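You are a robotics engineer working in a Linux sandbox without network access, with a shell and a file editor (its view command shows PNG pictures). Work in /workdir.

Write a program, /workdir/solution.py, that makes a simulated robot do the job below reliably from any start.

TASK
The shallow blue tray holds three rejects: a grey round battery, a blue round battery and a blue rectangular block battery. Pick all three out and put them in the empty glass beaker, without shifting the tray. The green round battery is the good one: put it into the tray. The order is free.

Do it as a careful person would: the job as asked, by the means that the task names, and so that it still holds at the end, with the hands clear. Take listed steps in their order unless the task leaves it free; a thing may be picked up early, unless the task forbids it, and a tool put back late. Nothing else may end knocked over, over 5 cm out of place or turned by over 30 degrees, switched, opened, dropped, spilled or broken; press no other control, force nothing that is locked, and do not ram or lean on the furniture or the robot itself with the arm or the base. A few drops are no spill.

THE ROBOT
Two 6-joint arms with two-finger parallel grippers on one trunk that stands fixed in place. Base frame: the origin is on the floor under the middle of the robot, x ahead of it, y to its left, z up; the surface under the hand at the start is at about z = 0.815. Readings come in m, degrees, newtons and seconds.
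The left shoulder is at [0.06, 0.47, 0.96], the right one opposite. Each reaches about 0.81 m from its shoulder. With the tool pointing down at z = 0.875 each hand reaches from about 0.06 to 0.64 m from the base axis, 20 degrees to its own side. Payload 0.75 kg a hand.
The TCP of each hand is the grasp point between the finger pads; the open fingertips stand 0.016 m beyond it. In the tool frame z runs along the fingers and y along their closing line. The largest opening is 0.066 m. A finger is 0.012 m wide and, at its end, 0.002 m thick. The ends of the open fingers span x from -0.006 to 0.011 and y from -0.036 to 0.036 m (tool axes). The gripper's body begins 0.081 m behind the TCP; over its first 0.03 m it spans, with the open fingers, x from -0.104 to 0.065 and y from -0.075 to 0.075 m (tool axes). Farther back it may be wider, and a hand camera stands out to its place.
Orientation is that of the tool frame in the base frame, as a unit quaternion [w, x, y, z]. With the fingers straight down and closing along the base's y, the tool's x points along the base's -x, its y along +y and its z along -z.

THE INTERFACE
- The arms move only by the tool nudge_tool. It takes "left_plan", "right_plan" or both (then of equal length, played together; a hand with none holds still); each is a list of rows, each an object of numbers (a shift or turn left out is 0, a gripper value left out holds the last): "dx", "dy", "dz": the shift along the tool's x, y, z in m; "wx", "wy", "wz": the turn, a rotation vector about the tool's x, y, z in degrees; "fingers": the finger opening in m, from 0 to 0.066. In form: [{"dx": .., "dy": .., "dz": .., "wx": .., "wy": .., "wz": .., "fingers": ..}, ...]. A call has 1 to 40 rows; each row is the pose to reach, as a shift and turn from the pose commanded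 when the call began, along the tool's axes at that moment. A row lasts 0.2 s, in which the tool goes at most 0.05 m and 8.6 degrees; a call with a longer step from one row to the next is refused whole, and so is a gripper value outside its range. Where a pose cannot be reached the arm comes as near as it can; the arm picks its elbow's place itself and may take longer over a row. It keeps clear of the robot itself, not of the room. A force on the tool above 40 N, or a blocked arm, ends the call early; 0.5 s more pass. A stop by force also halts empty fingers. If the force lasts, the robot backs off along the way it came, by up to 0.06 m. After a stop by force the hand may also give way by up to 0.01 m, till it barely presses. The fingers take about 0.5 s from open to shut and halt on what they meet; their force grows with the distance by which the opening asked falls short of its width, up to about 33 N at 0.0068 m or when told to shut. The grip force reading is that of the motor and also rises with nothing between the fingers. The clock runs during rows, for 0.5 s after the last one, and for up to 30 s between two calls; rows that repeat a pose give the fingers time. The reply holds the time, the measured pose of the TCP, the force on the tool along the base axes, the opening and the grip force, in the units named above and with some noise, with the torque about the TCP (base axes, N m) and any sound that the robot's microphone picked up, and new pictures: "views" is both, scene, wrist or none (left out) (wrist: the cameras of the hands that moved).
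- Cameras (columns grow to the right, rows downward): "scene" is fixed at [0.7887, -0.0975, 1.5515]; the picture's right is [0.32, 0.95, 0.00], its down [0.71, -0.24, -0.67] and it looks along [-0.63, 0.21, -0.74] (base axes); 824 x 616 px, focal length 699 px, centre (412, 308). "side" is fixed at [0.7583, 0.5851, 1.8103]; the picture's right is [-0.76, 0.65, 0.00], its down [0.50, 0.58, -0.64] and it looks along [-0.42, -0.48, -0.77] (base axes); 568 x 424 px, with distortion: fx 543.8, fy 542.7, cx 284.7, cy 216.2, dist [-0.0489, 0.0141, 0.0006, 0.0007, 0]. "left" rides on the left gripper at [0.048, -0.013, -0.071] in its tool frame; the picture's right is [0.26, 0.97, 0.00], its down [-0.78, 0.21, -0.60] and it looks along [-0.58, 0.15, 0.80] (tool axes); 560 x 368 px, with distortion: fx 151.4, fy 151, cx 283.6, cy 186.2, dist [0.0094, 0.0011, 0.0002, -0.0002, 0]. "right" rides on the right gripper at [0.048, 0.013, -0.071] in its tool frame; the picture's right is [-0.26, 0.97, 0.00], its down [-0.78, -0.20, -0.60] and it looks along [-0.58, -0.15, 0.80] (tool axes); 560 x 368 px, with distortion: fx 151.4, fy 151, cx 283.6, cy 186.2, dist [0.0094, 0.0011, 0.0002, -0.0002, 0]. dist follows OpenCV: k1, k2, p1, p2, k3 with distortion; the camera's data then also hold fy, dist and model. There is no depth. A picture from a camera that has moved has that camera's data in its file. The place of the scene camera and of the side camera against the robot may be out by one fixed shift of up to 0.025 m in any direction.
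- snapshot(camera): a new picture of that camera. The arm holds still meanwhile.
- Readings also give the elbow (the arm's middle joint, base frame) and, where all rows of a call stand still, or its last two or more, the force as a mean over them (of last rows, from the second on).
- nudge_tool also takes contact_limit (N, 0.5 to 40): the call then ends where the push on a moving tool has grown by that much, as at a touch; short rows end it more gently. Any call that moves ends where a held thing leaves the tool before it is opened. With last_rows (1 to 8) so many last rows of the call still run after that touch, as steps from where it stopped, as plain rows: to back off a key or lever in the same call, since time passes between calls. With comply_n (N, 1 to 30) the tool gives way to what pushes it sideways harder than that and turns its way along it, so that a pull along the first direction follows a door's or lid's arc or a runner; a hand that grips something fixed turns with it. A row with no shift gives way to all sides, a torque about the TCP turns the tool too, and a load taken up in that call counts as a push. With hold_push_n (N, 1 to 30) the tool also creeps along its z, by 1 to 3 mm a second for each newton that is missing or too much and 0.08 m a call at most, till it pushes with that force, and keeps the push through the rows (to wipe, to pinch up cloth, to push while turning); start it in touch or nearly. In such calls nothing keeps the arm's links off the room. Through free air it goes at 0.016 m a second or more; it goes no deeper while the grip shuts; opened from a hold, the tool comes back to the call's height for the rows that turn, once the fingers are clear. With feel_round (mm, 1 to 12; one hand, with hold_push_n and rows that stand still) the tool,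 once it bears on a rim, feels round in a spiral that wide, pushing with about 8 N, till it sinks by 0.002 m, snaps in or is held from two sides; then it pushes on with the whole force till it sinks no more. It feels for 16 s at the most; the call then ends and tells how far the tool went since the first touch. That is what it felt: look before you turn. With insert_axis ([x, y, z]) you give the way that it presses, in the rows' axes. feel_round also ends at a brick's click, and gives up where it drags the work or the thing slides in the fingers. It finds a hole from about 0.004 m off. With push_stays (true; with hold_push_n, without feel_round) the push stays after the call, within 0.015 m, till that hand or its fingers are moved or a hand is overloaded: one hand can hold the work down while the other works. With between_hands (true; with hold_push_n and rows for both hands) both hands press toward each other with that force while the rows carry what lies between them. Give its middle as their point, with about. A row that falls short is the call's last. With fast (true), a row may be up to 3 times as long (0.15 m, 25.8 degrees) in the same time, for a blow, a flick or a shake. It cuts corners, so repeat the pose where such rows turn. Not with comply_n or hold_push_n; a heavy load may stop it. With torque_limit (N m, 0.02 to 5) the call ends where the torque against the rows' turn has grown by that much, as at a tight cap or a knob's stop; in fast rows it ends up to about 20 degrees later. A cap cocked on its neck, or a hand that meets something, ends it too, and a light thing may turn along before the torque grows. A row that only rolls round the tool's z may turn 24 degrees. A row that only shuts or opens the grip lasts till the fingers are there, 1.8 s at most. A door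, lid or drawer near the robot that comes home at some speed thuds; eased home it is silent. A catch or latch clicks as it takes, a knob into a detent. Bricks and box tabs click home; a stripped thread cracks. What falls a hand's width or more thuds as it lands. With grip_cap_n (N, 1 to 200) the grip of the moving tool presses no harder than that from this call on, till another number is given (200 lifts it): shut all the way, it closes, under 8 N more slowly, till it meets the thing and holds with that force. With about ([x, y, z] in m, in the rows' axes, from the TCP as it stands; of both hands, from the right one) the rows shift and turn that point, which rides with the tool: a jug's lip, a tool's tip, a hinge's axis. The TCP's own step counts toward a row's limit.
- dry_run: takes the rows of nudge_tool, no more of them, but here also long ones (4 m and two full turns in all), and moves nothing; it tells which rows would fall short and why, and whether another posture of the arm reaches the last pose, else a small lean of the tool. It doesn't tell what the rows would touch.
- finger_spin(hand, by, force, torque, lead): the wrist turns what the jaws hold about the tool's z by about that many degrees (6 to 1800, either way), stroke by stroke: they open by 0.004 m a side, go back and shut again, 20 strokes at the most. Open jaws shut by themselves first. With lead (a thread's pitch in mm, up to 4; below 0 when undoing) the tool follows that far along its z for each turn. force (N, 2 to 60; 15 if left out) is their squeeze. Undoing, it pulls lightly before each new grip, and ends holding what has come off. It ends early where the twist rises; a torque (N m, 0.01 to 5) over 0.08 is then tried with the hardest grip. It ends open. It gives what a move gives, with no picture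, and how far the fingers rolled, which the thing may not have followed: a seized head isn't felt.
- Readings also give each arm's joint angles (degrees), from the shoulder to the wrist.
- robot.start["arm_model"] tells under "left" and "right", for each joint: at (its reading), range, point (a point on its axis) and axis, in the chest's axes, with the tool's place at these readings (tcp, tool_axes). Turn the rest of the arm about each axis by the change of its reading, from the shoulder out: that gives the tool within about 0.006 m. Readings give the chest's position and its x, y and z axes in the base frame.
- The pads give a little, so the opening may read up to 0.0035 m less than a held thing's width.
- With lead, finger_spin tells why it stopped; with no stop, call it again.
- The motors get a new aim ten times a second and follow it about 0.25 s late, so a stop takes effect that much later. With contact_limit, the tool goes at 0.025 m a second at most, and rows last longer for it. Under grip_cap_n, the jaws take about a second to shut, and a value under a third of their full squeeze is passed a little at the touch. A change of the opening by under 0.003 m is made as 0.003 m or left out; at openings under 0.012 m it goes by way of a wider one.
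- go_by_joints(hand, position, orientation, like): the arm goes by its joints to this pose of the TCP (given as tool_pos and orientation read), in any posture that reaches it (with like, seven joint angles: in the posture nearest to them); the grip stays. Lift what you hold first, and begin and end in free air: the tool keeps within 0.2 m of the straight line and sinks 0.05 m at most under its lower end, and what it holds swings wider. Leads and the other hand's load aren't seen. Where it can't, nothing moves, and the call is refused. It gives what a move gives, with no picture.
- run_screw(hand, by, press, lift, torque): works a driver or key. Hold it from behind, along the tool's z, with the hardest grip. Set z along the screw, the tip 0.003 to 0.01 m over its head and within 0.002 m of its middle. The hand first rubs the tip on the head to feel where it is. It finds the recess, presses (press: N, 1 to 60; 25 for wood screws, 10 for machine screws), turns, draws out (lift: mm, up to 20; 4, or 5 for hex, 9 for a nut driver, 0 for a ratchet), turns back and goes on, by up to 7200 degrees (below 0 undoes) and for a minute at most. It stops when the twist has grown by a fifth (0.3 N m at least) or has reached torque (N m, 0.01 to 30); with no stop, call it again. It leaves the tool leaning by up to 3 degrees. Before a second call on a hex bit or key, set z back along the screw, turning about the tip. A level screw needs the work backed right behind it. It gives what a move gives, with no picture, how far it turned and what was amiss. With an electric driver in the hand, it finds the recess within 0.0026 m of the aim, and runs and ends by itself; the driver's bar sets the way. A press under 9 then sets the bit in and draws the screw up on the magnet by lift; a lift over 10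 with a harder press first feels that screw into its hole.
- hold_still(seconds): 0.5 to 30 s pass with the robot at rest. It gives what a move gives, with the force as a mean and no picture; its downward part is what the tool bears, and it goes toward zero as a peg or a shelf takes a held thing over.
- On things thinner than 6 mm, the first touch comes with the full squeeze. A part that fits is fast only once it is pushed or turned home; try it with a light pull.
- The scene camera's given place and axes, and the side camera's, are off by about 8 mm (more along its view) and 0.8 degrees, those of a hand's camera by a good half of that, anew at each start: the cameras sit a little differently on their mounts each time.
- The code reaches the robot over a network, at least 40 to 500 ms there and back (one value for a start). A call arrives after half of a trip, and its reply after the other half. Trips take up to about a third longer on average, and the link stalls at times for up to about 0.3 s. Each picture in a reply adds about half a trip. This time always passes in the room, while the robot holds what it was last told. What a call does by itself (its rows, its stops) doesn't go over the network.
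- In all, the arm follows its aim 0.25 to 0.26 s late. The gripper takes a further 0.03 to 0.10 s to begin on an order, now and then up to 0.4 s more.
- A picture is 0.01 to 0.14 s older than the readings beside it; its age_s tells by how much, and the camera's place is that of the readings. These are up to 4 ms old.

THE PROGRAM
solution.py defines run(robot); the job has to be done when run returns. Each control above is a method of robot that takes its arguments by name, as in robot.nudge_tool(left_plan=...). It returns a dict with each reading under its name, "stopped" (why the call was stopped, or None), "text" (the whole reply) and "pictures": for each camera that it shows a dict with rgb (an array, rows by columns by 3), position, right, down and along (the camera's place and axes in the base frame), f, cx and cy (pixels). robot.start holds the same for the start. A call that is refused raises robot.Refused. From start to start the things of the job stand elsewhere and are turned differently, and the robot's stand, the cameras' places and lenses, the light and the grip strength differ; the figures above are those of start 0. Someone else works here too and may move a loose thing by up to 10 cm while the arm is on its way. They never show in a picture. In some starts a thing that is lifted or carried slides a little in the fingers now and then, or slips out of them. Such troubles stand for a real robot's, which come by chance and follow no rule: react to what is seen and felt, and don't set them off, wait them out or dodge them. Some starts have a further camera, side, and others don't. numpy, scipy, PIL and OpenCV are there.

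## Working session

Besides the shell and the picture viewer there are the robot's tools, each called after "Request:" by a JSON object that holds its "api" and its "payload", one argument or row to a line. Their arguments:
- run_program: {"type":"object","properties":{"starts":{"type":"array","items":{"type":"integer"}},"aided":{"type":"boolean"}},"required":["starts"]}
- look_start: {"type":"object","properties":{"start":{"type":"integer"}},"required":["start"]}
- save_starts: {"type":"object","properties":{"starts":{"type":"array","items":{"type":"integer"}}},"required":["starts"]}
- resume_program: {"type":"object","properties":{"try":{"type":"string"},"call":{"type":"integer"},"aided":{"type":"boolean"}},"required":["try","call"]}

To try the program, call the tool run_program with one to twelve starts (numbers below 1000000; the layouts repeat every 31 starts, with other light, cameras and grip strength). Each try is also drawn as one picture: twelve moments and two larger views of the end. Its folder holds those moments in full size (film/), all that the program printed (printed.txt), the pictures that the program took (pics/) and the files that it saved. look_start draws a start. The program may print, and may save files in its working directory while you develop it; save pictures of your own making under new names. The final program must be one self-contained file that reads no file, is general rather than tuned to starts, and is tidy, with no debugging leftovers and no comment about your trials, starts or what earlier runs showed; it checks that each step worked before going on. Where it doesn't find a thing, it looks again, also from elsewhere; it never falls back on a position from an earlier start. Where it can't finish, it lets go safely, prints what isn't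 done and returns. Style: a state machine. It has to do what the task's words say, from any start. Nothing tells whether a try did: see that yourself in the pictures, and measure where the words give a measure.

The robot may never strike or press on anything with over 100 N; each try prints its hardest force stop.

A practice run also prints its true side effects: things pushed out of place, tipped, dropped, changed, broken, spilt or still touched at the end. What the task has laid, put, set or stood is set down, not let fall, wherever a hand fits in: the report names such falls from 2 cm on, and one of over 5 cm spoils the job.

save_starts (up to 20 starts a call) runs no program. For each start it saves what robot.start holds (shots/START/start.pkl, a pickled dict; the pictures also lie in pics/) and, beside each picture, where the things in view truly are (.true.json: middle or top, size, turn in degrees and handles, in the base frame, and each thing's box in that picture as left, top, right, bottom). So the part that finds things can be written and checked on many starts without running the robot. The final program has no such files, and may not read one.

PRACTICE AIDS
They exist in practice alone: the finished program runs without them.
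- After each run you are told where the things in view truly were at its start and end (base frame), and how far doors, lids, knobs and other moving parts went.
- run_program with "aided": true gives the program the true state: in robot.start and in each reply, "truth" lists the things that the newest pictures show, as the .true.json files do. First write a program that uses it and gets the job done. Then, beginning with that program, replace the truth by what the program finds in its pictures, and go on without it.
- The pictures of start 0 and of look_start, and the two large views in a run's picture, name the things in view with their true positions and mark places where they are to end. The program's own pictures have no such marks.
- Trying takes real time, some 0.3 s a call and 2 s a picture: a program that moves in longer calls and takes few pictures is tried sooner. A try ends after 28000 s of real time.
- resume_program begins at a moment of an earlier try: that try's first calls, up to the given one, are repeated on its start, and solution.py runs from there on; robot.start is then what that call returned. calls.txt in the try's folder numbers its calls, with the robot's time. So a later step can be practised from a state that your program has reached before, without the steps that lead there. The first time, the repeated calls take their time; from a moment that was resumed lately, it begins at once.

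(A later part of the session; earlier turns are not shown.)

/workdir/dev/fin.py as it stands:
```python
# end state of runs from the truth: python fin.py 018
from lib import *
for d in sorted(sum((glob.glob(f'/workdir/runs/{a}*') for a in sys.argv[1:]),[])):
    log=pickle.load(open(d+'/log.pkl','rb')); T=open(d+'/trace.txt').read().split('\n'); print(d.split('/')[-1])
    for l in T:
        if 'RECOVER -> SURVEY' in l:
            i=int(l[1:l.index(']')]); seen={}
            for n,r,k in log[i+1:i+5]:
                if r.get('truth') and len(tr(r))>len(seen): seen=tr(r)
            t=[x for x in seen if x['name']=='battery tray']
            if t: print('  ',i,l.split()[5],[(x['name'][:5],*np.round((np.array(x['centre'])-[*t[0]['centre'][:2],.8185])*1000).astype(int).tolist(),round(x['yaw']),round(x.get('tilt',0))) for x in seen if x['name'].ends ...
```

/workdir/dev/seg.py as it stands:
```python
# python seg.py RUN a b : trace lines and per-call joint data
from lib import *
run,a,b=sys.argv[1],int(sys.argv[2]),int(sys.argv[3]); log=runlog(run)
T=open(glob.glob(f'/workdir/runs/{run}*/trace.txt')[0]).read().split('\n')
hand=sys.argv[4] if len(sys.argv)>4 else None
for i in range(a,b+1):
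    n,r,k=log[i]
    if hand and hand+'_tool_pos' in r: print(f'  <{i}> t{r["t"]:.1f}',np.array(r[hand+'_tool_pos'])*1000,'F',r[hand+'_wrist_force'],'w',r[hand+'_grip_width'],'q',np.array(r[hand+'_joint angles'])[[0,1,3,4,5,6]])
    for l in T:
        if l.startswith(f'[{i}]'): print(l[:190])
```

```bash
cd /workdir/dev; python rep.py 018 | cut -c1-420 | grep -v "Setback\|Not done"; python fin.py 018
```

```text
018_start31 244 | [12] == CHOOSE -> APPROACH left block battery t 30 w 0.066 cost 1.7 lean nan roll 0 , l:block 1.6/6/0, l:block 1.8/6/0 | drops
      beaker@35[-10. -72.   0.] stops restate@28 restate@76 restate@93 restate@166
018_start32 221 | r:block 2.0/18/0, r:block 2.0/12/0, r:blue 2.0/0/0, r:blue 13.0/33/-15, r:grey 2.0/0/0, r:grey 2.0/0/0, r:green 1.2/6/0, r:green 5.1/31/10 | drops 0.4/10 1.3/0 1.2/0 0.3/31
      beaker@61[-5. -4.  0.] stops restate@33 restate@83 restate@137 low@152:-2.3
018_start34 204 | r:block 2.0/18/0, r:block 2.0/18/0, r:blue 2.1/6/0, r:blue 2.0/0/0, r:grey 2.0/0/0, r:grey 2.0/0/0, r:grey 2.0/0/0, r:green 0.8/6/0 | drops 0.4/10 1.3/0 1.2/0 0.0/5
      beaker@54[-2. -3.  0.] stops restate@29 restate@77 restate@122 restate@142
018_start35 328 | r:block 3.0/30/0, r:block 2.9/30/0, r:blue 6.1/37/-10, r:blue 11.3/39/15, r:grey 10.1/3/-3, l:grey 9.2/30/-5, l:grey 9.5/30/-5, l:grey 10.6/31/-10, l:grey 8.9/30/5, r:grey 5.1/30/5, r:grey 5.5/31/10, r:grey 3.4/30/-5, l:grey 7.5/24/-5, l:grey 8.3/24/-5, r:grey 6.2/31/10 | drops 2.8/10 1.0/0
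      tray@82[ 0. -2.  0.] tray@109[0. 1. 0.] tray@112[ 0. -1.  0.] tray@147[0. 1. 0.] beaker@68[-5. -3.  0.] stops 178:17.7 206:9.1 232:6.9 260:17.2 restate@29 restate@90 restate@101 restate@113 restate@163 restate@239 restate@241 restate@287 low@147:-1.9
018_start36 215 | l:blue 2.1/6/0, l:blue 2.1/6/0, l:grey 2.4/12/0, l:grey 2.1/6/0, l:block 10.8/6/6, l:block 9.5/4/4, l:green 2.1/30/0 | drops 1.2/0 1.2/0 0.3/0 0.3/35
      stops 193:3.2 restate@29 restate@80 restate@131 restate@199
018_start37 230 | l:block 2.1/12/0, l:block 1.8/6/0, l:blue 2.2/12/0, l:blue 2.0/6/0, l:grey 2.7/24/0, l:grey 2.5/18/0, l:grey 2.2/12/0, l:green 0.9/12/0 | drops 0.6/10 1.3/0 1.2/0 0.0/10
      beaker@55[-8.  6.  0.] stops restate@29 restate@48 restate@82 restate@83 restate@131 restate@163 low@69:-1.7 low@146:-2.5 low@154:-3.0
018_start31
   28 left [('block', -16, 27, 9, 0, 90), ('recha', 0, -36, 7, 0, 15), ('recha', 0, -4, 7, 0, 15), ('recha', -193, -240, 3, -19, 0)]
018_start32
   33 right [('block', 2, 27, 24, 3, 0), ('recha', 0, -32, 7, 0, 15), ('recha', 0, 0, 7, 0, 15), ('recha', -118, -138, 3, -10, 0)]
   83 right [('block', -183, -43, 24, 3, 0), ('recha', 0, -32, 7, 0, 15), ('recha', -13, -13, 7, 1, 31), ('recha', -118, -138, 3, -10, 0)]
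   137 right [('block', -183, -44, 24, 4, 0), ('recha', 1, -35, 7, 3, 13), ('recha', -172, -59, 25, -167, 90), ('recha', -118, -138, 3, -10, 0)]
018_start34
   29 right [('block', -8, 41, 24, -3, 0), ('recha', 0, -36, 7, 0, 15), ('recha', 0, -4, 7, 0, 15), ('recha', -87, -198, 3, -118, 0)]
   77 right [('block', -188, -52, 24, 39, 0), ('recha', 0, -36, 7, 0, 15), ('recha', -3, -6, 7, -2, 13), ('recha', -87, -198, 3, -118, 0)]
   122 right [('block', -187, -52, 24, 40, 0), ('recha', 1, -33, 7, -2, 15), ('recha', -196, -38, 7, 42, 76), ('recha', -87, -198, 3, -118, 0)]
   142 right [('block', -187, -52, 24, 40, 0), ('recha', 4, -33, 7, -2, 74), ('recha', -196, -38, 7, 42, 76), ('recha', -87, -198, 3, -118, 0)]
018_start35
   29 right [('block', 5, 4, 18, -2, 66), ('recha', 0, -32, 7, 0, 15), ('recha', 0, -10, 7, -2, 45), ('recha', -33, -213, 3, 114, 0)]
   90 right [('block', -177, -95, 13, -30, 90), ('recha', 0, -53, 7, 0, 163), ('recha', 5, 45, 7, -180, 114), ('recha', -33, -211, 3, 114, 0)]
   113 right [('block', -177, -95, 13, -30, 90), ('recha', 0, -53, 7, 0, 164), ('recha', -40, -40, 161, 126, 111), ('recha', -33, -211, 3, 114, 0)]
   163 right [('block', -179, -95, 13, 26, 90), ('recha', -8, -187, 3, 1, 68), ('recha', -164, -106, 7, 57, 20), ('recha', -35, -213, 3, 114, 15)]
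   241 left [('block', -179, -95, 13, 26, 90), ('recha', -8, -187, 3, 1, 68), ('recha', -164, -106, 7, 57, 20), ('recha', -35, -213, 3, 114, 15)]
018_start36
   29 left [('block', 9, 37, 24, 0, 0), ('recha', 0, -36, 7, 0, 15), ('recha', 2, -3, 7, -1, 13), ('recha', -17, -170, 3, -39, 0)]
   80 left [('block', 9, 37, 24, 0, 0), ('recha', -11, -21, 7, 1, 15), ('recha', -108, 124, 7, -22, 14), ('recha', -17, -170, 3, -39, 0)]
   131 left [('block', -9, 50, 24, -3, 0), ('recha', -115, 115, 7, -26, 105), ('recha', -106, 132, 7, -26, 4), ('recha', -17, -170, 3, -39, 0)]
018_start37
   29 left [('block', 3, 43, 24, -1, 0), ('recha', 0, -32, 7, 0, 15), ('recha', 0, 0, 7, 0, 15), ('recha', -212, -87, 3, -99, 0)]
   82 left [('block', -118, 90, 24, -43, 0), ('recha', 0, -32, 7, 0, 15), ('recha', -14, 16, 7, -1, 24), ('recha', -212, -87, 3, -99, 0)]
   131 left [('block', -115, 88, 24, -39, 0), ('recha', -6, -28, 7, 0, 15), ('recha', -133, 102, 7, -116, 161), ('recha', -212, -87, 3, -99, 0)]
   163 left [('block', -115, 88, 24, -39, 0), ('recha', -8, -16, 7, -8, 125), ('recha', -133, 102, 7, -116, 161), ('recha', -212, -87, 3, -99, 0)]
```

```bash
cd /workdir/dev; python seg.py 018_start31 30 62 | grep "==\|accept\|PRINT" | cut -c1-110 | head -40
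```

```text
[33]   accept tray 0.66 True armskew [-3.1 -2.5  0.1]
[33]   accept block battery 0.74 True armskew [-3.1 -2.5  0.1]
[33]   accept blue battery 0.82 True armskew [-3.1 -2.5  0.1]
[33]   accept grey battery 0.85 True armskew [-3.1 -2.5  0.1]
[34]   accept beaker 0.86 True armskew [ 2.3 -2.5  0.1]
[34] == SURVEY -> CHOOSE left block battery t 81 w 0.066  
[34] == CHOOSE -> APPROACH left block battery t 81 w 0.066 cost 1.6 lean 6 roll 0 
[35]   accept tray 0.66 True armskew [-0.5 -1.5  0.6]
[35]   accept block battery 0.73 True armskew [-0.5 -1.5  0.6]
[37] PRINT Setback: the beaker is no longer where it was
[37] == APPROACH -> SURVEY left block battery t 86 w 0.0382  
[42]   accept tray 0.67 True armskew [-3.5 -2.7  0.4]
[42]   accept block battery 0.73 True armskew [-3.5 -2.7  0.4]
[42]   accept blue battery 0.81 True armskew [-3.5 -2.7  0.4]
[42]   accept grey battery 0.86 True armskew [-3.5 -2.7  0.4]
[43]   accept beaker 0.9 True armskew [ 2.8 -2.7  0.4]
[43] == SURVEY -> CHOOSE left block battery t 105 w 0.066  
[43] == CHOOSE -> APPROACH left block battery t 105 w 0.066 cost 1.8 lean 6 roll 0 
[44]   accept tray 0.64 True armskew [-0.7 -1.6  0.7]
[44]   accept block battery 0.76 True armskew [-0.7 -1.6  0.7]
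[46] == APPROACH -> APPROACH left block battery t 110 w 0.0382  
[48]   accept tray 0.51 True armskew [ 1.2 -0.7  1.1]
[48]   accept block battery 0.77 True armskew [ 1.2 -0.7  1.1]
[50] == APPROACH -> APPROACH left block battery t 126 w 0.0352  
[52]   accept tray 0.53 True armskew [-0.3 -1.2  0.8]
[52]   accept block battery 0.64 True armskew [-0.3 -1.2  0.8]
[54] == APPROACH -> APPROACH left block battery t 137 w 0.0382  
[56]   accept tray 0.54 True armskew [ 0.9 -0.7  0.9]
[56]   accept block battery 0.76 True armskew [ 0.9 -0.7  0.9]
[58] == APPROACH -> APPROACH left block battery t 154 w 0.0352  
[60]   accept tray 0.54 True armskew [-0.8 -1.3  0.4]
[60]   accept block battery 0.69 True armskew [-0.8 -1.3  0.4]
[62] == APPROACH -> APPROACH left block battery t 165 w 0.0382  
```

```bash
cd /workdir/dev; grep "grey" /workdir/runs/018_start35/trace.txt | awk -F'[][]' '$2>162' | grep "refine\|accept" | cut -c1-140 | sed 's/moved.*share/share/; s/armskew.*//; s/grey battery //' | paste - - | awk '!s[$1]++' | cut -c1-110 | head -34; cat looks.py | head -20
```

```text
[170]   refine [650.  227.6 822. ] 92.7 share 0.45	[170]   accept 0.57 True 
[171]   refine [644.7 225.6 822. ] 89.7 share 0.65	[171]   accept 0.65 True 
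[174]   refine [646.  226.9 822. ] 88.0 share 0.25	[174]   accept 0.42 True 
[175]   refine [647.  226.3 822. ] 87.5 share 0.33	[175]   accept 0.5 True 
[190]   refine [651.6 227.8 822. ] 91.6 share 0.46	[190]   accept 0.57 True 
[191]   refine [646.8 225.4 822. ] 89.4 share 0.55	[191]   accept 0.63 True 
[194]   refine [647.4 226.1 822. ] 87.7 share 0.49	[194]   accept 0.51 True 
[195]   refine [647.2 222.  822. ] 87.1 share 0.33	[195]   accept 0.5 True 
[217]   refine [650.1 183.3 822. ] 89.7 share 0.51	[217]   accept 0.59 True 
[218]   refine [643.4 185.3 822. ] 90.1 share 0.57	[218]   accept 0.67 True 
[221]   refine [643.5 173.9 822. ] -90.5 share 0.51	[221]   accept 0.58 True 
[222]   refine [641.9 173.7 822. ] -93.9 share 0.27	[222]   accept 0.47 True 
[249]   refine [552.1  67.  822. ] 82.7 share 0.56	[249]   accept 0.67 True 
[251]   refine [549.8  74.4 822. ] 83.5 share 0.49	[251]   accept 0.66 True 
[254]   refine [546.9  63.9 822. ] -96.0 share 0.34	[254]   accept 0.59 True 
[255]   refine [547.7  68.9 822. ] -97.2 share 0.36	[255]   accept 0.53 True 
[272]   refine [ 684.  -341.9  822. ] 78.5 share 0.6	[272]   accept 0.62 True 
[274]   accept 0.29 False 	[283]   refine [ 683.4 -338.2  822. ] 82.8 share 0.67
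[283]   accept 0.63 True 	[285]   accept 0.34 False 
[294]   refine [ 689.2 -344.   822. ] 53.5 share 0.6	[294]   accept 0.63 True 
[296]   accept 0.28 False 	[304]   refine [625.8 186.5 822. ] 20.9 share 0.41
[304]   accept 0.63 True 	[305]   accept 0.34 False 
[313]   refine [624.6 190.2 822. ] 35.8 share 0.59	[313]   accept 0.64 True 
[314]   accept 0.26 False 	[323]   refine [ 681.4 -327.7  822. ] 86.9 share 0.54
[323]   accept 0.61 True 	[325]   accept 0.16 False 
# draw the looks of a run with the fitted models: python looks.py RUN [idx ...]
import sys; from common import *; import core as C
def draw_look(log,L,scale=1.5):
    idx,hand,mount,skew,pose,opening,world,held=L
    r=log[idx][1]; p=r['pictures'][hand]
    pos,ax=pose
    v=C.View(p,pos+ax@mount[0],ax@mount[1],pos)
    im=cv2.undistort(p['rgb'],K(p),np.array(p['dist']))[:,:,::-1]
    im=cv2.resize(im,None,fx=scale,fy=scale,interpolation=cv2.INTER_CUBIC)
    def dots(P,c):
        for u in v.pixels(P):
            u=(u+0.5)*scale-0.5
            if abs(u).max()<5000: cv2.circle(im,(int(u[0]*8),int(u[1]*8)),6,c,-1,cv2.LINE_AA,3)
    for n,(c,a) in world.items():
        t=C.MODELS[n].at(c,a); dots(t.outline(v.eye,40)[0],(0,255,255))
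    if held:
        t=C.MODELS[held[0]].at(held[1],held[2]).carried_by(pos,ax); dots(t.outline(v.eye,40)[0],(255,0,255))
    dots(pos+C.tip_corners(opening)@ax.T,(0,0,255))
    cv2.putText(im,f'{idx} {hand}',(5,20),0,0.6,(0,255,255),2)
    return im
```

View /workdir/runs/018_start35/film.png

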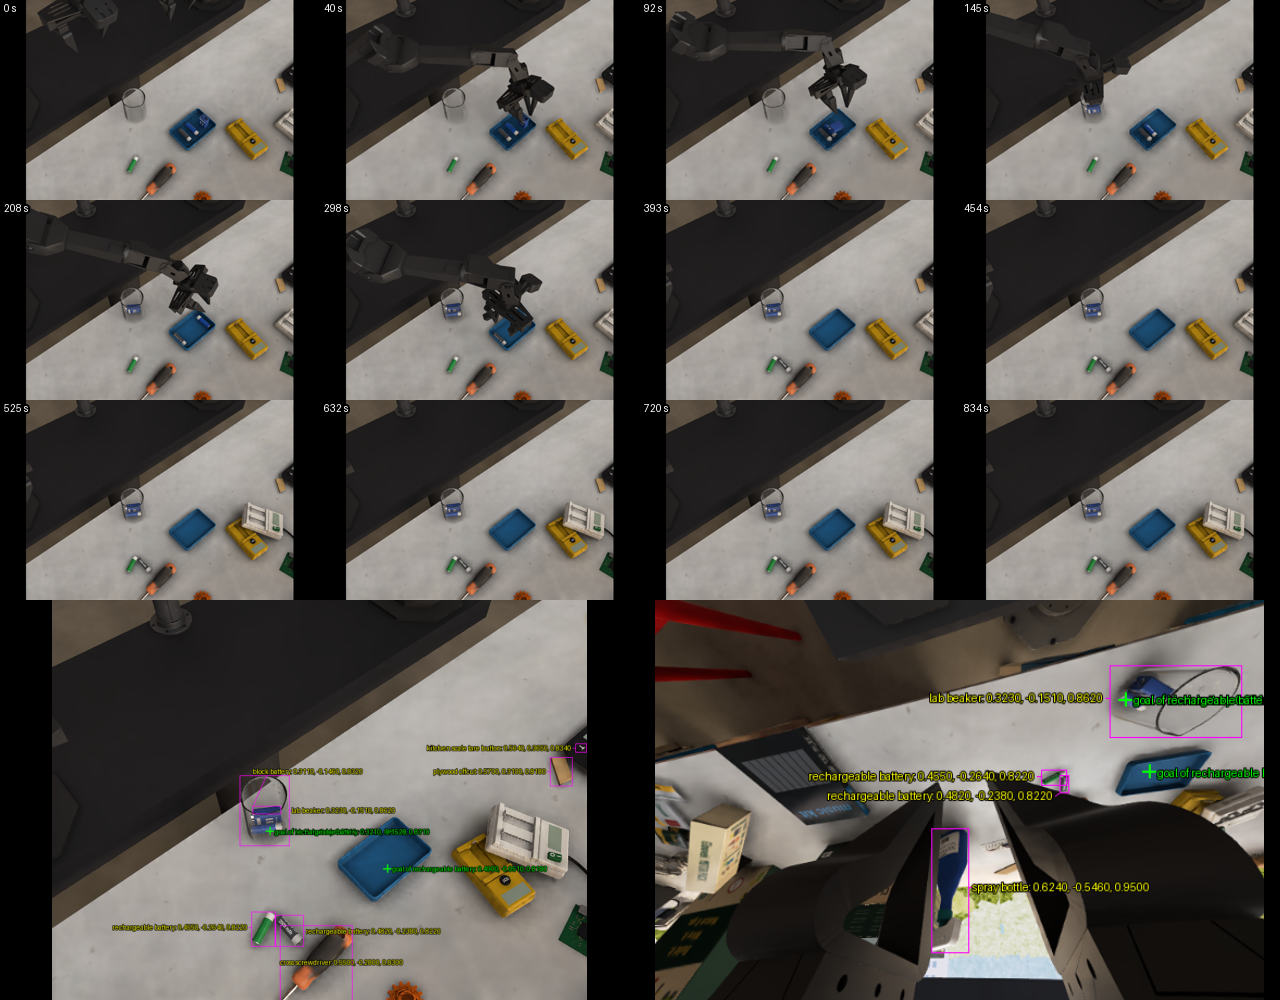

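```bash
cd /workdir/dev; wc -l src/*.py; cat src/a_head.py src/b_things.py src/c_vision.py
```

```text
  115 src/a_head.py
  122 src/b_things.py
  312 src/c_vision.py
  289 src/d_arm.py
  227 src/e_plan.py
  473 src/f_job.py
 1538 total
"""Move three reject batteries from the tray to the beaker and the green one into the tray.

The fixed camera says roughly where things are. Every grasp and release is then aimed by fitting
the known shapes to the hand's own camera, which is calibrated on the fingers it sees. The job
itself is the state machine in class Job. Lengths are in metres and angles in radians.
"""
import itertools
from dataclasses import dataclass, replace
from enum import Enum, auto

import cv2
import numpy as np
from scipy.ndimage import gaussian_filter1d
from scipy.spatial.transform import Rotation

DEG = np.pi / 180
X, Y, Z = np.eye(3)
DOWN = np.diag([-1.0, 1.0, -1.0])

TABLE = 0.815
WORK_AREA = ((0.15, 0.78), (-0.50, 0.45))
TRAY_FLOOR = 0.0035
TRAY_CORNER = 0.008
TRAY_WALL = 0.004
TRAY_TAPER = 0.003
TRAY_BEAD = 0.0015
RIM_RADIUS = 0.034
BEAKER_BORE = 0.033
SLEEVE = (-0.0245, 0.0135)

TIP = np.array([0.0036, 0.0, 0.016])
MAX_OPENING = 0.066


# ---------------------------------------------------------------- geometry

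def turn(vector):
    return Rotation.from_rotvec(vector).as_matrix()


def turn_vector(matrix):
    return Rotation.from_matrix(matrix).as_rotvec()


def about(axis, angles):
    return turn(np.multiply.outer(angles, axis))


def length(vectors):
    return np.linalg.norm(vectors, axis=-1)


def unit(vectors):
    return vectors / np.maximum(length(vectors), 1e-12)[..., None]


def combinations(*values):
    return np.array(list(itertools.product(*values)), float)


def ramp(values, low, high):
    """-1 at low, +1 at high."""
    return np.clip(2 * (values - low) / (high - low) - 1, -1, 1)


def circle(radius, count):
    angles = np.arange(count) * 2 * np.pi / count
    return radius * np.c_[np.cos(angles), np.sin(angles), np.zeros(count)]


def rounded_rectangle(half_x, half_y, radius, z):
    arcs = circle(radius, 16)
    quarters = [np.roll(arcs, -4 * k, axis=0)[:5] + [sx * (half_x - radius), sy * (half_y - radius), z]
                for k, (sx, sy) in enumerate(((1, 1), (-1, 1), (-1, -1), (1, -1)))]
    return np.vstack(quarters)


def corner_distance(beyond):
    """Distance from a solid with square corners, given how far the point is beyond each of its faces."""
    return length(np.maximum(beyond, 0)) + np.minimum(beyond.max(-1), 0)


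def hull_order(points, eye):
    """Indices of the points that make up their silhouette as seen from eye, in order."""
    along = unit(points.mean(0) - eye)
    across = unit(np.cross(along, np.eye(3)[np.abs(along).argmin()]))
    rays = (points - eye) @ np.array([across, np.cross(along, across), along]).T
    flat = 1000 * rays[:, :2] / np.maximum(rays[:, 2:], 1e-3)
    return cv2.convexHull(flat.astype(np.float32), returnPoints=False).ravel()


def trace(corners, eye, count):
    """Evenly spaced points on a closed contour, with their outward normals as seen from eye."""
    edges = np.roll(corners, -1, axis=0) - corners
    seen = length(np.cross(edges, unit(corners - eye)))
    ends = np.cumsum(seen)
    marks = (np.arange(count) + 0.5) / count * ends[-1]
    index = np.searchsorted(ends, marks)
    points = corners[index] + edges[index] * (1 - (ends[index] - marks) / seen[index])[:, None]
    normals = unit(np.cross(edges[index], points - eye))
    return points, normals * np.sign(np.sum(normals * (points - points.mean(0))))


def finger_corners(opening, side, sections):
    """Corners of one finger's cross sections (z, x from, x to, inner y, outer y) in the tool frame."""
    return np.array([[x, side * (opening / 2 + y), z]
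                     for z, x0, x1, y0, y1 in sections for x in (x0, x1) for y in (y0, y1)])


FINGER = ((0.016, -0.0012, 0.0085, 0.0, 0.0018),
          (-0.024, -0.0164, 0.0164, 0.0042, 0.0196),
          (-0.050, -0.029, 0.031, 0.004, 0.027),
          (-0.066, -0.031, 0.029, 0.004, 0.027))


# ---------------------------------------------------------------- the things of the job

@dataclass(eq=False)
class Thing:
    """A shape of known size at a pose. A cell's x runs toward its cap, a block's z toward its terminals."""
    name: str
    shape: str
    colour: str
    half: np.ndarray
    centre: np.ndarray = None
    axes: np.ndarray = None

    def at(self, centre, axes):
        return replace(self, centre=centre, axes=axes)

    def seen_from(self, position, axes):
        return self.at((self.centre - position) @ axes, axes.T @ self.axes)

    def carried_by(self, position, axes):
        return self.at(position + axes @ self.centre, axes @ self.axes)

    def local(self, points):
        return (points - self.centre) @ self.axes

    def world(self, points):
        return self.centre + points @ self.axes.T

    @property
    def half_height(self):
        rise = np.abs(self.axes[2])
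        if self.shape == 'cell':
            return rise[0] * self.half[0] + np.hypot(rise[1], rise[2]) * self.half[1]
        return rise @ self.half

    @property
    def top(self):
        return self.centre[2] + self.half_height

    @property
    def bottom(self):
        return self.centre[2] - self.half_height

    @property
    def on_tray_floor(self):
        return self.bottom > TABLE + TRAY_FLOOR / 2

    def rests(self):
        """The ways it can lie on a level surface."""
        if self.shape == 'block':
            return [np.eye(3), about(X, 90 * DEG), about(Y, 90 * DEG)]
        return [np.eye(3)]

    def corners(self):
        """Points, in its own frame, whose hull is the thing."""
        a, b, c = self.half
        if self.shape == 'tray':
            return np.vstack([rounded_rectangle(a, b, TRAY_CORNER, c),
                              rounded_rectangle(a - TRAY_TAPER, b - TRAY_TAPER, TRAY_CORNER - TRAY_TAPER, -c)])
        if self.shape == 'block':
            return np.vstack([rounded_rectangle(a, b, 0.002, z) for z in (-c, c)])
        if self.shape == 'cell':
            return np.vstack([np.roll(circle(b, 12), 1, axis=1) + end * X for end in (-a, a)])
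        return np.vstack([circle(a, 24) + end * Z for end in (-c, c)])

    def outline(self, eye, count):
        """Points and normals of the contour that shows best: silhouette, a cell's sleeve, the beaker's rim."""
        own_eye = self.local(eye)
        if self.shape == 'beaker':
            contour = circle(RIM_RADIUS, 72) + self.half[2] * Z
        elif self.shape == 'cell':
            facing = unit(own_eye * [0, 1, 1])
            angles = np.linspace(-90, 90, 9)[:, None] * DEG
            arc = self.half[1] * (np.cos(angles) * facing + np.sin(angles) * np.cross(X, facing))
            contour = np.vstack([arc + SLEEVE[0] * X, arc[::-1] + SLEEVE[1] * X])
        else:
            corners = self.corners()
            contour = corners[hull_order(corners, own_eye)]
        return trace(self.world(contour), eye, count)

    def rim_edges(self, eye):
        """The tray's rim where it stands out: its outer edge, or its inner edge on walls that face the eye."""
        a, b, c = self.half - TRAY_BEAD
        points, normals = trace(self.world(rounded_rectangle(a, b, TRAY_CORNER - TRAY_BEAD, c)), eye, 160)
        beyond = self.side_distance(points + 0.001 * unit(eye - points)) - self.side_distance(points)
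        normals[beyond > 0.00015] *= -1
        return points + TRAY_BEAD * normals, normals

    def side_distance(self, points):
        """Level distance from the outer side of the tray or the beaker; below zero within."""
        flat = self.local(points)[..., :2]
        if self.shape == 'tray':
            return corner_distance(np.abs(flat) - self.half[:2] + TRAY_CORNER) - TRAY_CORNER
        return length(flat) - self.half[0]

    def surrounds(self, point):
        return self.shape in ('tray', 'beaker') and self.side_distance(point) < -TRAY_WALL

    def distance(self, points, within):
        """Distance of points from the thing; from within the tray, from all that lies beyond its wall."""
        own = np.abs(self.local(points))
        if self.shape == 'block':
            return corner_distance(own - self.half)
        if self.shape == 'cell':
            return corner_distance(np.stack([own[..., 0], length(own[..., 1:])], -1) - self.half[:2])
        side = self.side_distance(points)
        if within:
            side = -side - TRAY_WALL if self.shape == 'tray' else np.maximum(side, BEAKER_BORE - self.half[0] - side)
        return corner_distance(np.stack([side, points[..., 2] - self.top], -1))


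CELL_HALF = np.array([0.025, 0.007, 0.007])
MODELS = {thing.name: thing for thing in (
    Thing('tray', 'tray', 'teal', np.array([0.0425, 0.065, 0.009])),
    Thing('beaker', 'beaker', 'glass', np.array([0.036, 0.036, 0.0475])),
    Thing('block battery', 'block', 'blue', np.array([0.013, 0.009, 0.0225])),
    Thing('blue battery', 'cell', 'blue', CELL_HALF),
    Thing('grey battery', 'cell', 'grey', CELL_HALF),
    Thing('green battery', 'cell', 'green', CELL_HALF))}
REJECTS = ('block battery', 'blue battery', 'grey battery')
GOOD = 'green battery'


# ---------------------------------------------------------------- seeing

class View:
    """One undistorted picture, balanced so that the table is white, with the camera's pose."""

    def __init__(self, picture, eye, axes, pivot):
        self.eye, self.axes, self.pivot = eye, axes, pivot
        self.focal = np.array([picture['f'], picture.get('fy', picture['f'])])
        self.middle = np.array([picture['cx'], picture['cy']])
        lens = np.array([[self.focal[0], 0, self.middle[0]], [0, self.focal[1], self.middle[1]], [0, 0, 1]])
        distortion = np.array(picture.get('dist', np.zeros(5)), float)
        raw = np.asarray(picture['rgb'], np.float32)
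        rgb = cv2.undistort(raw, lens, distortion)
        self.clear = (cv2.undistort(np.ones_like(raw[..., 0]), lens, distortion) > 0.99).astype(np.float32)
        table = self.sample(rgb, self.pixels(combinations(np.arange(0.25, 0.7, 0.01), np.arange(-0.3, 0.3, 0.01), [TABLE])))
        table = table[table.min(1) > 40]
        if len(table) < 100:
            table = rgb.reshape(-1, 3)
        white = np.median(table[table.min(1) >= np.percentile(table.min(1), 50)], axis=0)
        self.rgb = cv2.GaussianBlur(rgb / np.maximum(white, 1), (0, 0), 0.7)
        self.grey = self.rgb.mean(2)

    def pixels(self, points):
        rays = (points - self.eye) @ self.axes
        return rays[..., :2] / np.maximum(rays[..., 2:], 1e-4) * self.focal + self.middle

    def ground(self, pixel, z):
        ray = self.axes @ np.r_[(pixel - self.middle) / self.focal, 1]
        return self.eye + ray * (z - self.eye[2]) / min(ray[2], -1e-6)

    @staticmethod
    def sample(image, pixels):
        grid = np.clip(pixels, -1e4, 1e4).astype(np.float32).reshape(len(pixels), -1, 2)
        return cv2.remap(image, grid, None, cv2.INTER_LINEAR).reshape(pixels.shape[:-1] + image.shape[2:])

    def silhouette(self, points, margin=0):
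        mask = np.zeros(self.clear.shape, np.uint8)
        hull = cv2.convexHull(np.clip(self.pixels(points), -4000, 4000).round().astype(np.int32))
        cv2.fillConvexPoly(mask, hull, 1)
        if margin:
            cv2.polylines(mask, [hull], True, 1, 2 * margin)
        return mask > 0

    def hide(self, points, margin=2):
        """Leave out of all later fits whatever lies behind the hull of these points."""
        self.clear[self.silhouette(points, margin)] = 0

    def correct(self, skew):
        """Raise the camera by skew[0] and tilt it about the hand by skew[1:]."""
        tilt = turn([skew[1], skew[2], 0])
        self.eye = self.pivot + tilt @ (self.eye - self.pivot) + skew[0] * Z
        self.axes = tilt @ self.axes
        self.pivot = self.pivot + skew[0] * Z

    def evidence(self, colour):
        """Per pixel, from -1 to 1, how much it looks like that colour."""
        r, g, b = cv2.split(self.rgb)
        tint = (b - r) / (b + 0.05)
        hue = (g - r + 0.012) / (np.maximum(b - r, 0) + 0.024)
        if colour == 'teal':
            return np.minimum(ramp(tint, 0.2, 0.45), np.minimum(ramp(hue, 0.2, 0.45), ramp(hue, 1.0, 0.8)))
        if colour == 'blue':
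            return np.minimum(ramp(tint, 0.15, 0.35), ramp(hue, 0.51, 0.39))
        if colour == 'green':
            return ramp((g - np.maximum(r, b)) / (g + 0.05), 0.03, 0.2)
        if colour == 'grey':
            spread = self.rgb.max(2) - self.rgb.min(2)
            return np.minimum(ramp(spread / (self.rgb.max(2) + 0.05), 0.55, 0.3), ramp(self.grey, 0.75, 0.55))
        return np.minimum(ramp(tint, 0.4, 0.2), ramp(self.grey, 0.45, 0.7))


def edge_offsets(view, feature, pixels, normals, reach, ridge=False):
    """How far along each normal the feature drops most steeply (or has its trough), and how clearly."""
    steps = np.arange(-reach - 2, reach + 2.01, 0.5)
    lines = pixels[:, None] + normals[:, None] * steps[:, None]
    profile = view.sample(feature, lines)
    if ridge:
        response = 4 * gaussian_filter1d(profile, 2.4, axis=1, order=2)
    else:
        response = -2 * gaussian_filter1d(profile, 1.2, axis=1, order=1)
    best = response[:, 4:-4].argmax(1) + 4
    rows = np.arange(len(best))
    before, peak, after = (response[rows, best + k] for k in (-1, 0, 1))
    fraction = np.clip(0.5 * (before - after) / np.minimum(before - 2 * peak + after, -1e-9), -1, 1)
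    clear = view.sample(view.clear, lines).min(1) > 0.99
    return steps[best] + 0.5 * fraction, peak * clear, clear


def fit_outline(view, outline, move, spread, feature, faintest, reaches, ridge=False):
    """Find the parameters x for which move(points, x) lays the outline on the feature's edges.

    outline(x) gives points and normals before the move, and spread is how far each parameter is
    expected to be from zero. Returns x and the share of the visible outline that was found.
    """
    x = np.zeros(len(spread))
    for reach in reaches:
        points, outward = outline(x)
        pixels = view.pixels(move(points, x))
        tangents = view.pixels(move(points + 1e-4 * np.cross(outward, unit(points - view.eye)), x)) - pixels
        normals = unit(tangents[:, ::-1] * [1, -1])
        normals *= np.sign(np.sum(normals * (view.pixels(move(points + 1e-4 * outward, x)) - pixels), 1))[:, None]
        offsets, strength, clear = edge_offsets(view, feature, pixels, normals, reach, ridge)
        slopes = np.stack([np.sum((view.pixels(move(points, x + 1e-3 * spread * e)) - pixels) * normals, 1) * 1e3
                           for e in np.eye(len(x))], 1)
        step = np.zeros(len(x))
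        for tolerance in (reach, reach / 2, reach / 4, reach / 4):
            errors = offsets - slopes @ step
            weights = (strength > faintest) / (1 + (errors / tolerance) ** 2) ** 2
            weighted = slopes.T * weights
            step = np.linalg.solve(weighted @ slopes + np.eye(len(x)), weighted @ offsets - x / spread)
        x = x + step * spread
    return x, np.mean((strength > faintest) & (np.abs(errors) < 1.0)) / max(clear.mean(), 0.5)


def refine(view, thing, skew_spread):
    """Fit a thing that stands level; with it, how much the hand is higher and more tilted than thought."""
    def slide(points, x):
        return thing.centre + (points - thing.centre) @ about(Z, x[2]).T + [x[0], x[1], 0]

    def move(points, x):
        return view.pivot + (slide(points, x) - view.pivot - x[3] * Z) @ turn([x[4], x[5], 0])

    def outline(x):
        eye = view.eye - [x[0], x[1], 0]
        return thing.rim_edges(eye) if thing.shape == 'tray' else thing.outline(eye, 96)

    spread = np.maximum(np.r_[0.008, 0.008, 8 * DEG * (thing.shape != 'beaker'), skew_spread], 1e-6)
    if thing.shape == 'tray':
        feature, faintest, reaches = view.rgb[..., 2] - view.rgb[..., 0], 0.012, (10, 8, 6, 4, 3, 2, 2)
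    elif thing.shape == 'beaker':
        feature, faintest, reaches = np.log(view.grey + 0.05), 0.03, (6, 4, 3, 2, 2)
    elif thing.shape == 'cell' and thing.on_tray_floor and thing.colour != 'green':
        feature, faintest, reaches = np.log(view.rgb[..., 0] + 0.05), 0.05, (5, 4, 3, 2)
    else:
        feature, faintest, reaches = view.evidence(thing.colour), 0.15, (5, 4, 3, 2)
    x, share = fit_outline(view, outline, move, spread, feature, faintest, reaches, thing.shape == 'beaker')
    return thing.at(slide(thing.centre, x), about(Z, x[2]) @ thing.axes), x[3:], share


def match(view, thing, evidence, shifts):
    """For each shift of the thing, how well the evidence fills its outline and stops there (-1 to 1)."""
    points, normals = thing.outline(view.eye, 28)
    middle = points.mean(0)
    inside = np.vstack([points - 0.002 * normals, middle + 0.45 * (points[::2] - middle)])
    filled = view.sample(evidence, view.pixels(inside + shifts[:, None])).mean(1)
    spilt = view.sample(evidence, view.pixels(points + 0.003 * normals + shifts[:, None])).mean(1)
    return 0.6 * filled - 0.4 * spilt


def search(view, poses, evidence, radius):
    """The best of the poses, each shifted by up to radius, and its score."""
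    step = 0.004 if poses[0].shape == 'tray' else 0.002
    offsets = np.arange(-int(radius / step), int(radius / step) + 1) * step
    shifts = combinations(offsets, offsets, [0])
    scores = np.array([match(view, pose, evidence, shifts) for pose in poses])
    k, j = np.unravel_index(scores.argmax(), scores.shape)
    return poses[k].at(poses[k].centre + shifts[j], poses[k].axes), scores[k, j]


def blobs(view, model, evidence):
    """Spots on the table where a patch of the model's colour is large enough, with their reach."""
    count, _, stats, middles = cv2.connectedComponentsWithStats((evidence > 0).astype(np.uint8))
    found = []
    for k in range(1, count):
        spot = view.ground(middles[k], TABLE + model.half.min())
        scale = length(spot - view.eye) / view.focal[0]
        share = stats[k, cv2.CC_STAT_AREA] * scale ** 2 / (4 * np.sort(model.half)[1:].prod())
        if in_work_area(spot) and 0.15 < share < 8:
            found.append((abs(np.log(share)), spot * [1, 1, 0] + TABLE * Z, 0.012 + 0.01 * np.sqrt(share)))
    return [entry[1:] for entry in sorted(found, key=lambda entry: entry[0])[:12]]


def in_work_area(point):
    return all(low < value < high for value, (low, high) in zip(point, WORK_AREA))


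def find_rims(view, area=WORK_AREA):
    """Places where the beaker's dark rim may be, best first, each with a score up to 1."""
    model, step = MODELS['beaker'], 0.00125
    border = 36
    xs, ys = (np.arange(low - border * step, high + border * step, step) for low, high in area)
    plane = np.stack(np.broadcast_arrays(xs[:, None], ys, TABLE + 2 * model.half[2]), -1)
    pixels = view.pixels(plane)
    top = cv2.GaussianBlur(view.sample(np.log(view.grey + 0.05), pixels), (0, 0), 0.6)
    top[view.sample(view.clear, pixels) < 0.99] = np.nan

    def shifted(offset):
        i, j = border + np.round(offset[:2] / step).astype(int)
        return top[i:i + len(xs) - 2 * border, j:j + len(ys) - 2 * border]

    total = 0
    for radius in RIM_RADIUS * np.array([0.95, 1.0, 1.05]):
        votes = 0
        for way in circle(1, 48):
            beside = np.minimum(shifted(way * (radius - 0.004)), shifted(way * (radius + 0.004)))
            votes = votes + np.nan_to_num(np.clip((beside - shifted(way * radius)) / 0.12, -0.3, 1))
        total = np.maximum(total, votes / 48)
    found = []
    for _ in range(4):
        i, j = np.unravel_index(total.argmax(), total.shape)
        centre = np.array([xs[i + border], ys[j + border], TABLE + model.half[2]])
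        found.append((model.at(centre, np.eye(3)), float(total[i, j])))
        total[max(i - 24, 0):i + 24, max(j - 24, 0):j + 24] = -1
    return found


def nominal_mount(hand):
    """Place and axes of a hand's camera in the tool frame, as drawn."""
    side = 1 if hand == 'left' else -1
    right, along = unit(np.array([0.2565 * side, 0.9665, 0])), unit(np.array([-0.5775, 0.1533 * side, 0.802]))
    return np.array([0.048, -0.013 * side, -0.071]), np.array([right, np.cross(along, right), along]).T


def calibrate_mount(pictures, hand):
    """The camera's true place and axes in the tool frame, from pictures of the wide open fingertips."""
    eye, axes = nominal_mount(hand)
    views = [View(picture, eye, axes, eye) for picture in pictures]
    view = views[0]
    brightest = np.max([each.rgb.max(2) / np.percentile(each.grey[:150], 80) for each in views], axis=0)

    def outline(shift):
        found = []
        for side in (-1, 1):
            corners = finger_corners(MAX_OPENING, side, FINGER[:2])
            points, normals = trace(corners[hull_order(corners, eye + shift)], eye + shift, 120)
            keep = points[:, 2] > FINGER[1][0] + 0.001
            found.append((points[keep], normals[keep]))
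        return tuple(np.vstack(part) for part in zip(*found))

    points, normals = outline(np.zeros(3))
    shifts = combinations(*[np.arange(-0.0168, 0.017, 0.0012)] * 3)
    dark = cv2.GaussianBlur(ramp(brightest, 0.9, 0.5), (0, 0), 1.0)
    inner, outer = (view.sample(dark, view.pixels(points[::2] + gap * normals[::2] - shifts[:, None]))
                    for gap in (-0.001, 0.001))
    first = shifts[(inner - outer).mean(1).argmax()]

    def move(points, x):
        return eye + (points - eye - first - x[:3]) @ turn(x[3:])

    spread = np.r_[[0.004] * 3, [0.35 * DEG] * 3]
    x, share = fit_outline(view, lambda x: outline(first + x[:3]), move, spread, -brightest, 0.03, (4, 3, 2, 2))
    return eye + first + x[:3], turn(x[3:]) @ axes, share


def hide_fingers(view, position, axes, opening):
    for side in (-1, 1):
        for sections in zip(FINGER, FINGER[1:]):
            view.hide(position + finger_corners(opening, side, sections) @ axes.T)


def surface_under(point, tray):
    return TABLE + TRAY_FLOOR * (tray is not None and tray.surrounds(point))


def facing_its_cap(view, cell):
    """The cell with the same sleeve, turned so that its cap is at the end that shows more white."""
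    white = view.evidence('white') * view.clear
    other = cell.at(cell.world(sum(SLEEVE) * X), cell.axes @ about(Z, np.pi))
    spots = combinations([0.016, 0.019, 0.022], [-0.003, 0, 0.003], [0.003])
    return max((cell, other), key=lambda thing: view.sample(white, view.pixels(thing.world(spots))).mean())


def standing(thing, tray):
    """The thing let down on the table or the tray's floor."""
    height = surface_under(thing.centre, None if thing.shape == 'tray' else tray) + thing.half_height
    return thing.at(np.r_[thing.centre[:2], height], thing.axes)


def locate(view, model, tray=None, spots=None):
    """Poses and scores of a tray or battery, best first, near the given spots or anywhere in view."""
    evidence = view.evidence(model.colour) * view.clear
    found = []
    for spot, radius in blobs(view, model, evidence) if spots is None else spots:
        for rest in model.rests():
            poses = [standing(model.at(spot, about(Z, yaw) @ rest), tray) for yaw in np.arange(0, 180, 12) * DEG]
            thing, score = search(view, poses, evidence, radius)
            thing = standing(thing, tray)
            if model.shape == 'block' and score > 0.3:
                thing = refine(view, thing, np.zeros(3))[0]
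                score = match(view, thing, evidence, np.zeros((1, 3)))[0]
            found.append((thing, score))
    return sorted(found, key=lambda entry: -entry[1])


def candidates(view, model, tray=None):
    return find_rims(view) if model.shape == 'beaker' else locate(view, model, tray)


def relocate(view, thing, radius):
    """The thing's pose and score, if it has at most shifted by radius and turned a little."""
    if thing.shape == 'beaker':
        return find_rims(view, [(middle - radius, middle + radius) for middle in thing.centre[:2]])[0]
    poses = [thing.at(thing.centre, about(Z, yaw * DEG) @ thing.axes) for yaw in (0, -7, 7)]
    return search(view, poses, view.evidence(thing.colour) * view.clear, radius)


def shows_in_beaker(view, beaker, colour):
    """Whether something of that colour lies in the lower half of the beaker."""
    lower = view.silhouette(np.vstack([beaker.world(circle(0.03, 16) + z * Z) for z in (-beaker.half[2], -0.01)]))
    mouth = view.silhouette(beaker.world(circle(0.031, 24) + beaker.half[2] * Z))
    patch = (view.evidence(colour) > 0.3) & lower & mouth & (view.clear > 0)
    scale = length(beaker.centre - 0.03 * Z - view.eye) / view.focal[0]
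    return cv2.erode(patch.astype(np.uint8), np.ones((2, 2))).sum() * scale ** 2 > 0.008 ** 2


def is_bare(view, spots):
    """For each spot, whether there is nothing but table top for a finger's length around it."""
    around = np.vstack([circle(radius, 16) for radius in (0.012, 0.03, 0.05)])
    colours = view.sample(view.rgb, view.pixels(spots[:, None] + around))
    return ((colours.min(2) > 0.55) & (np.ptp(colours, axis=2) < 0.2)).all(1)
```

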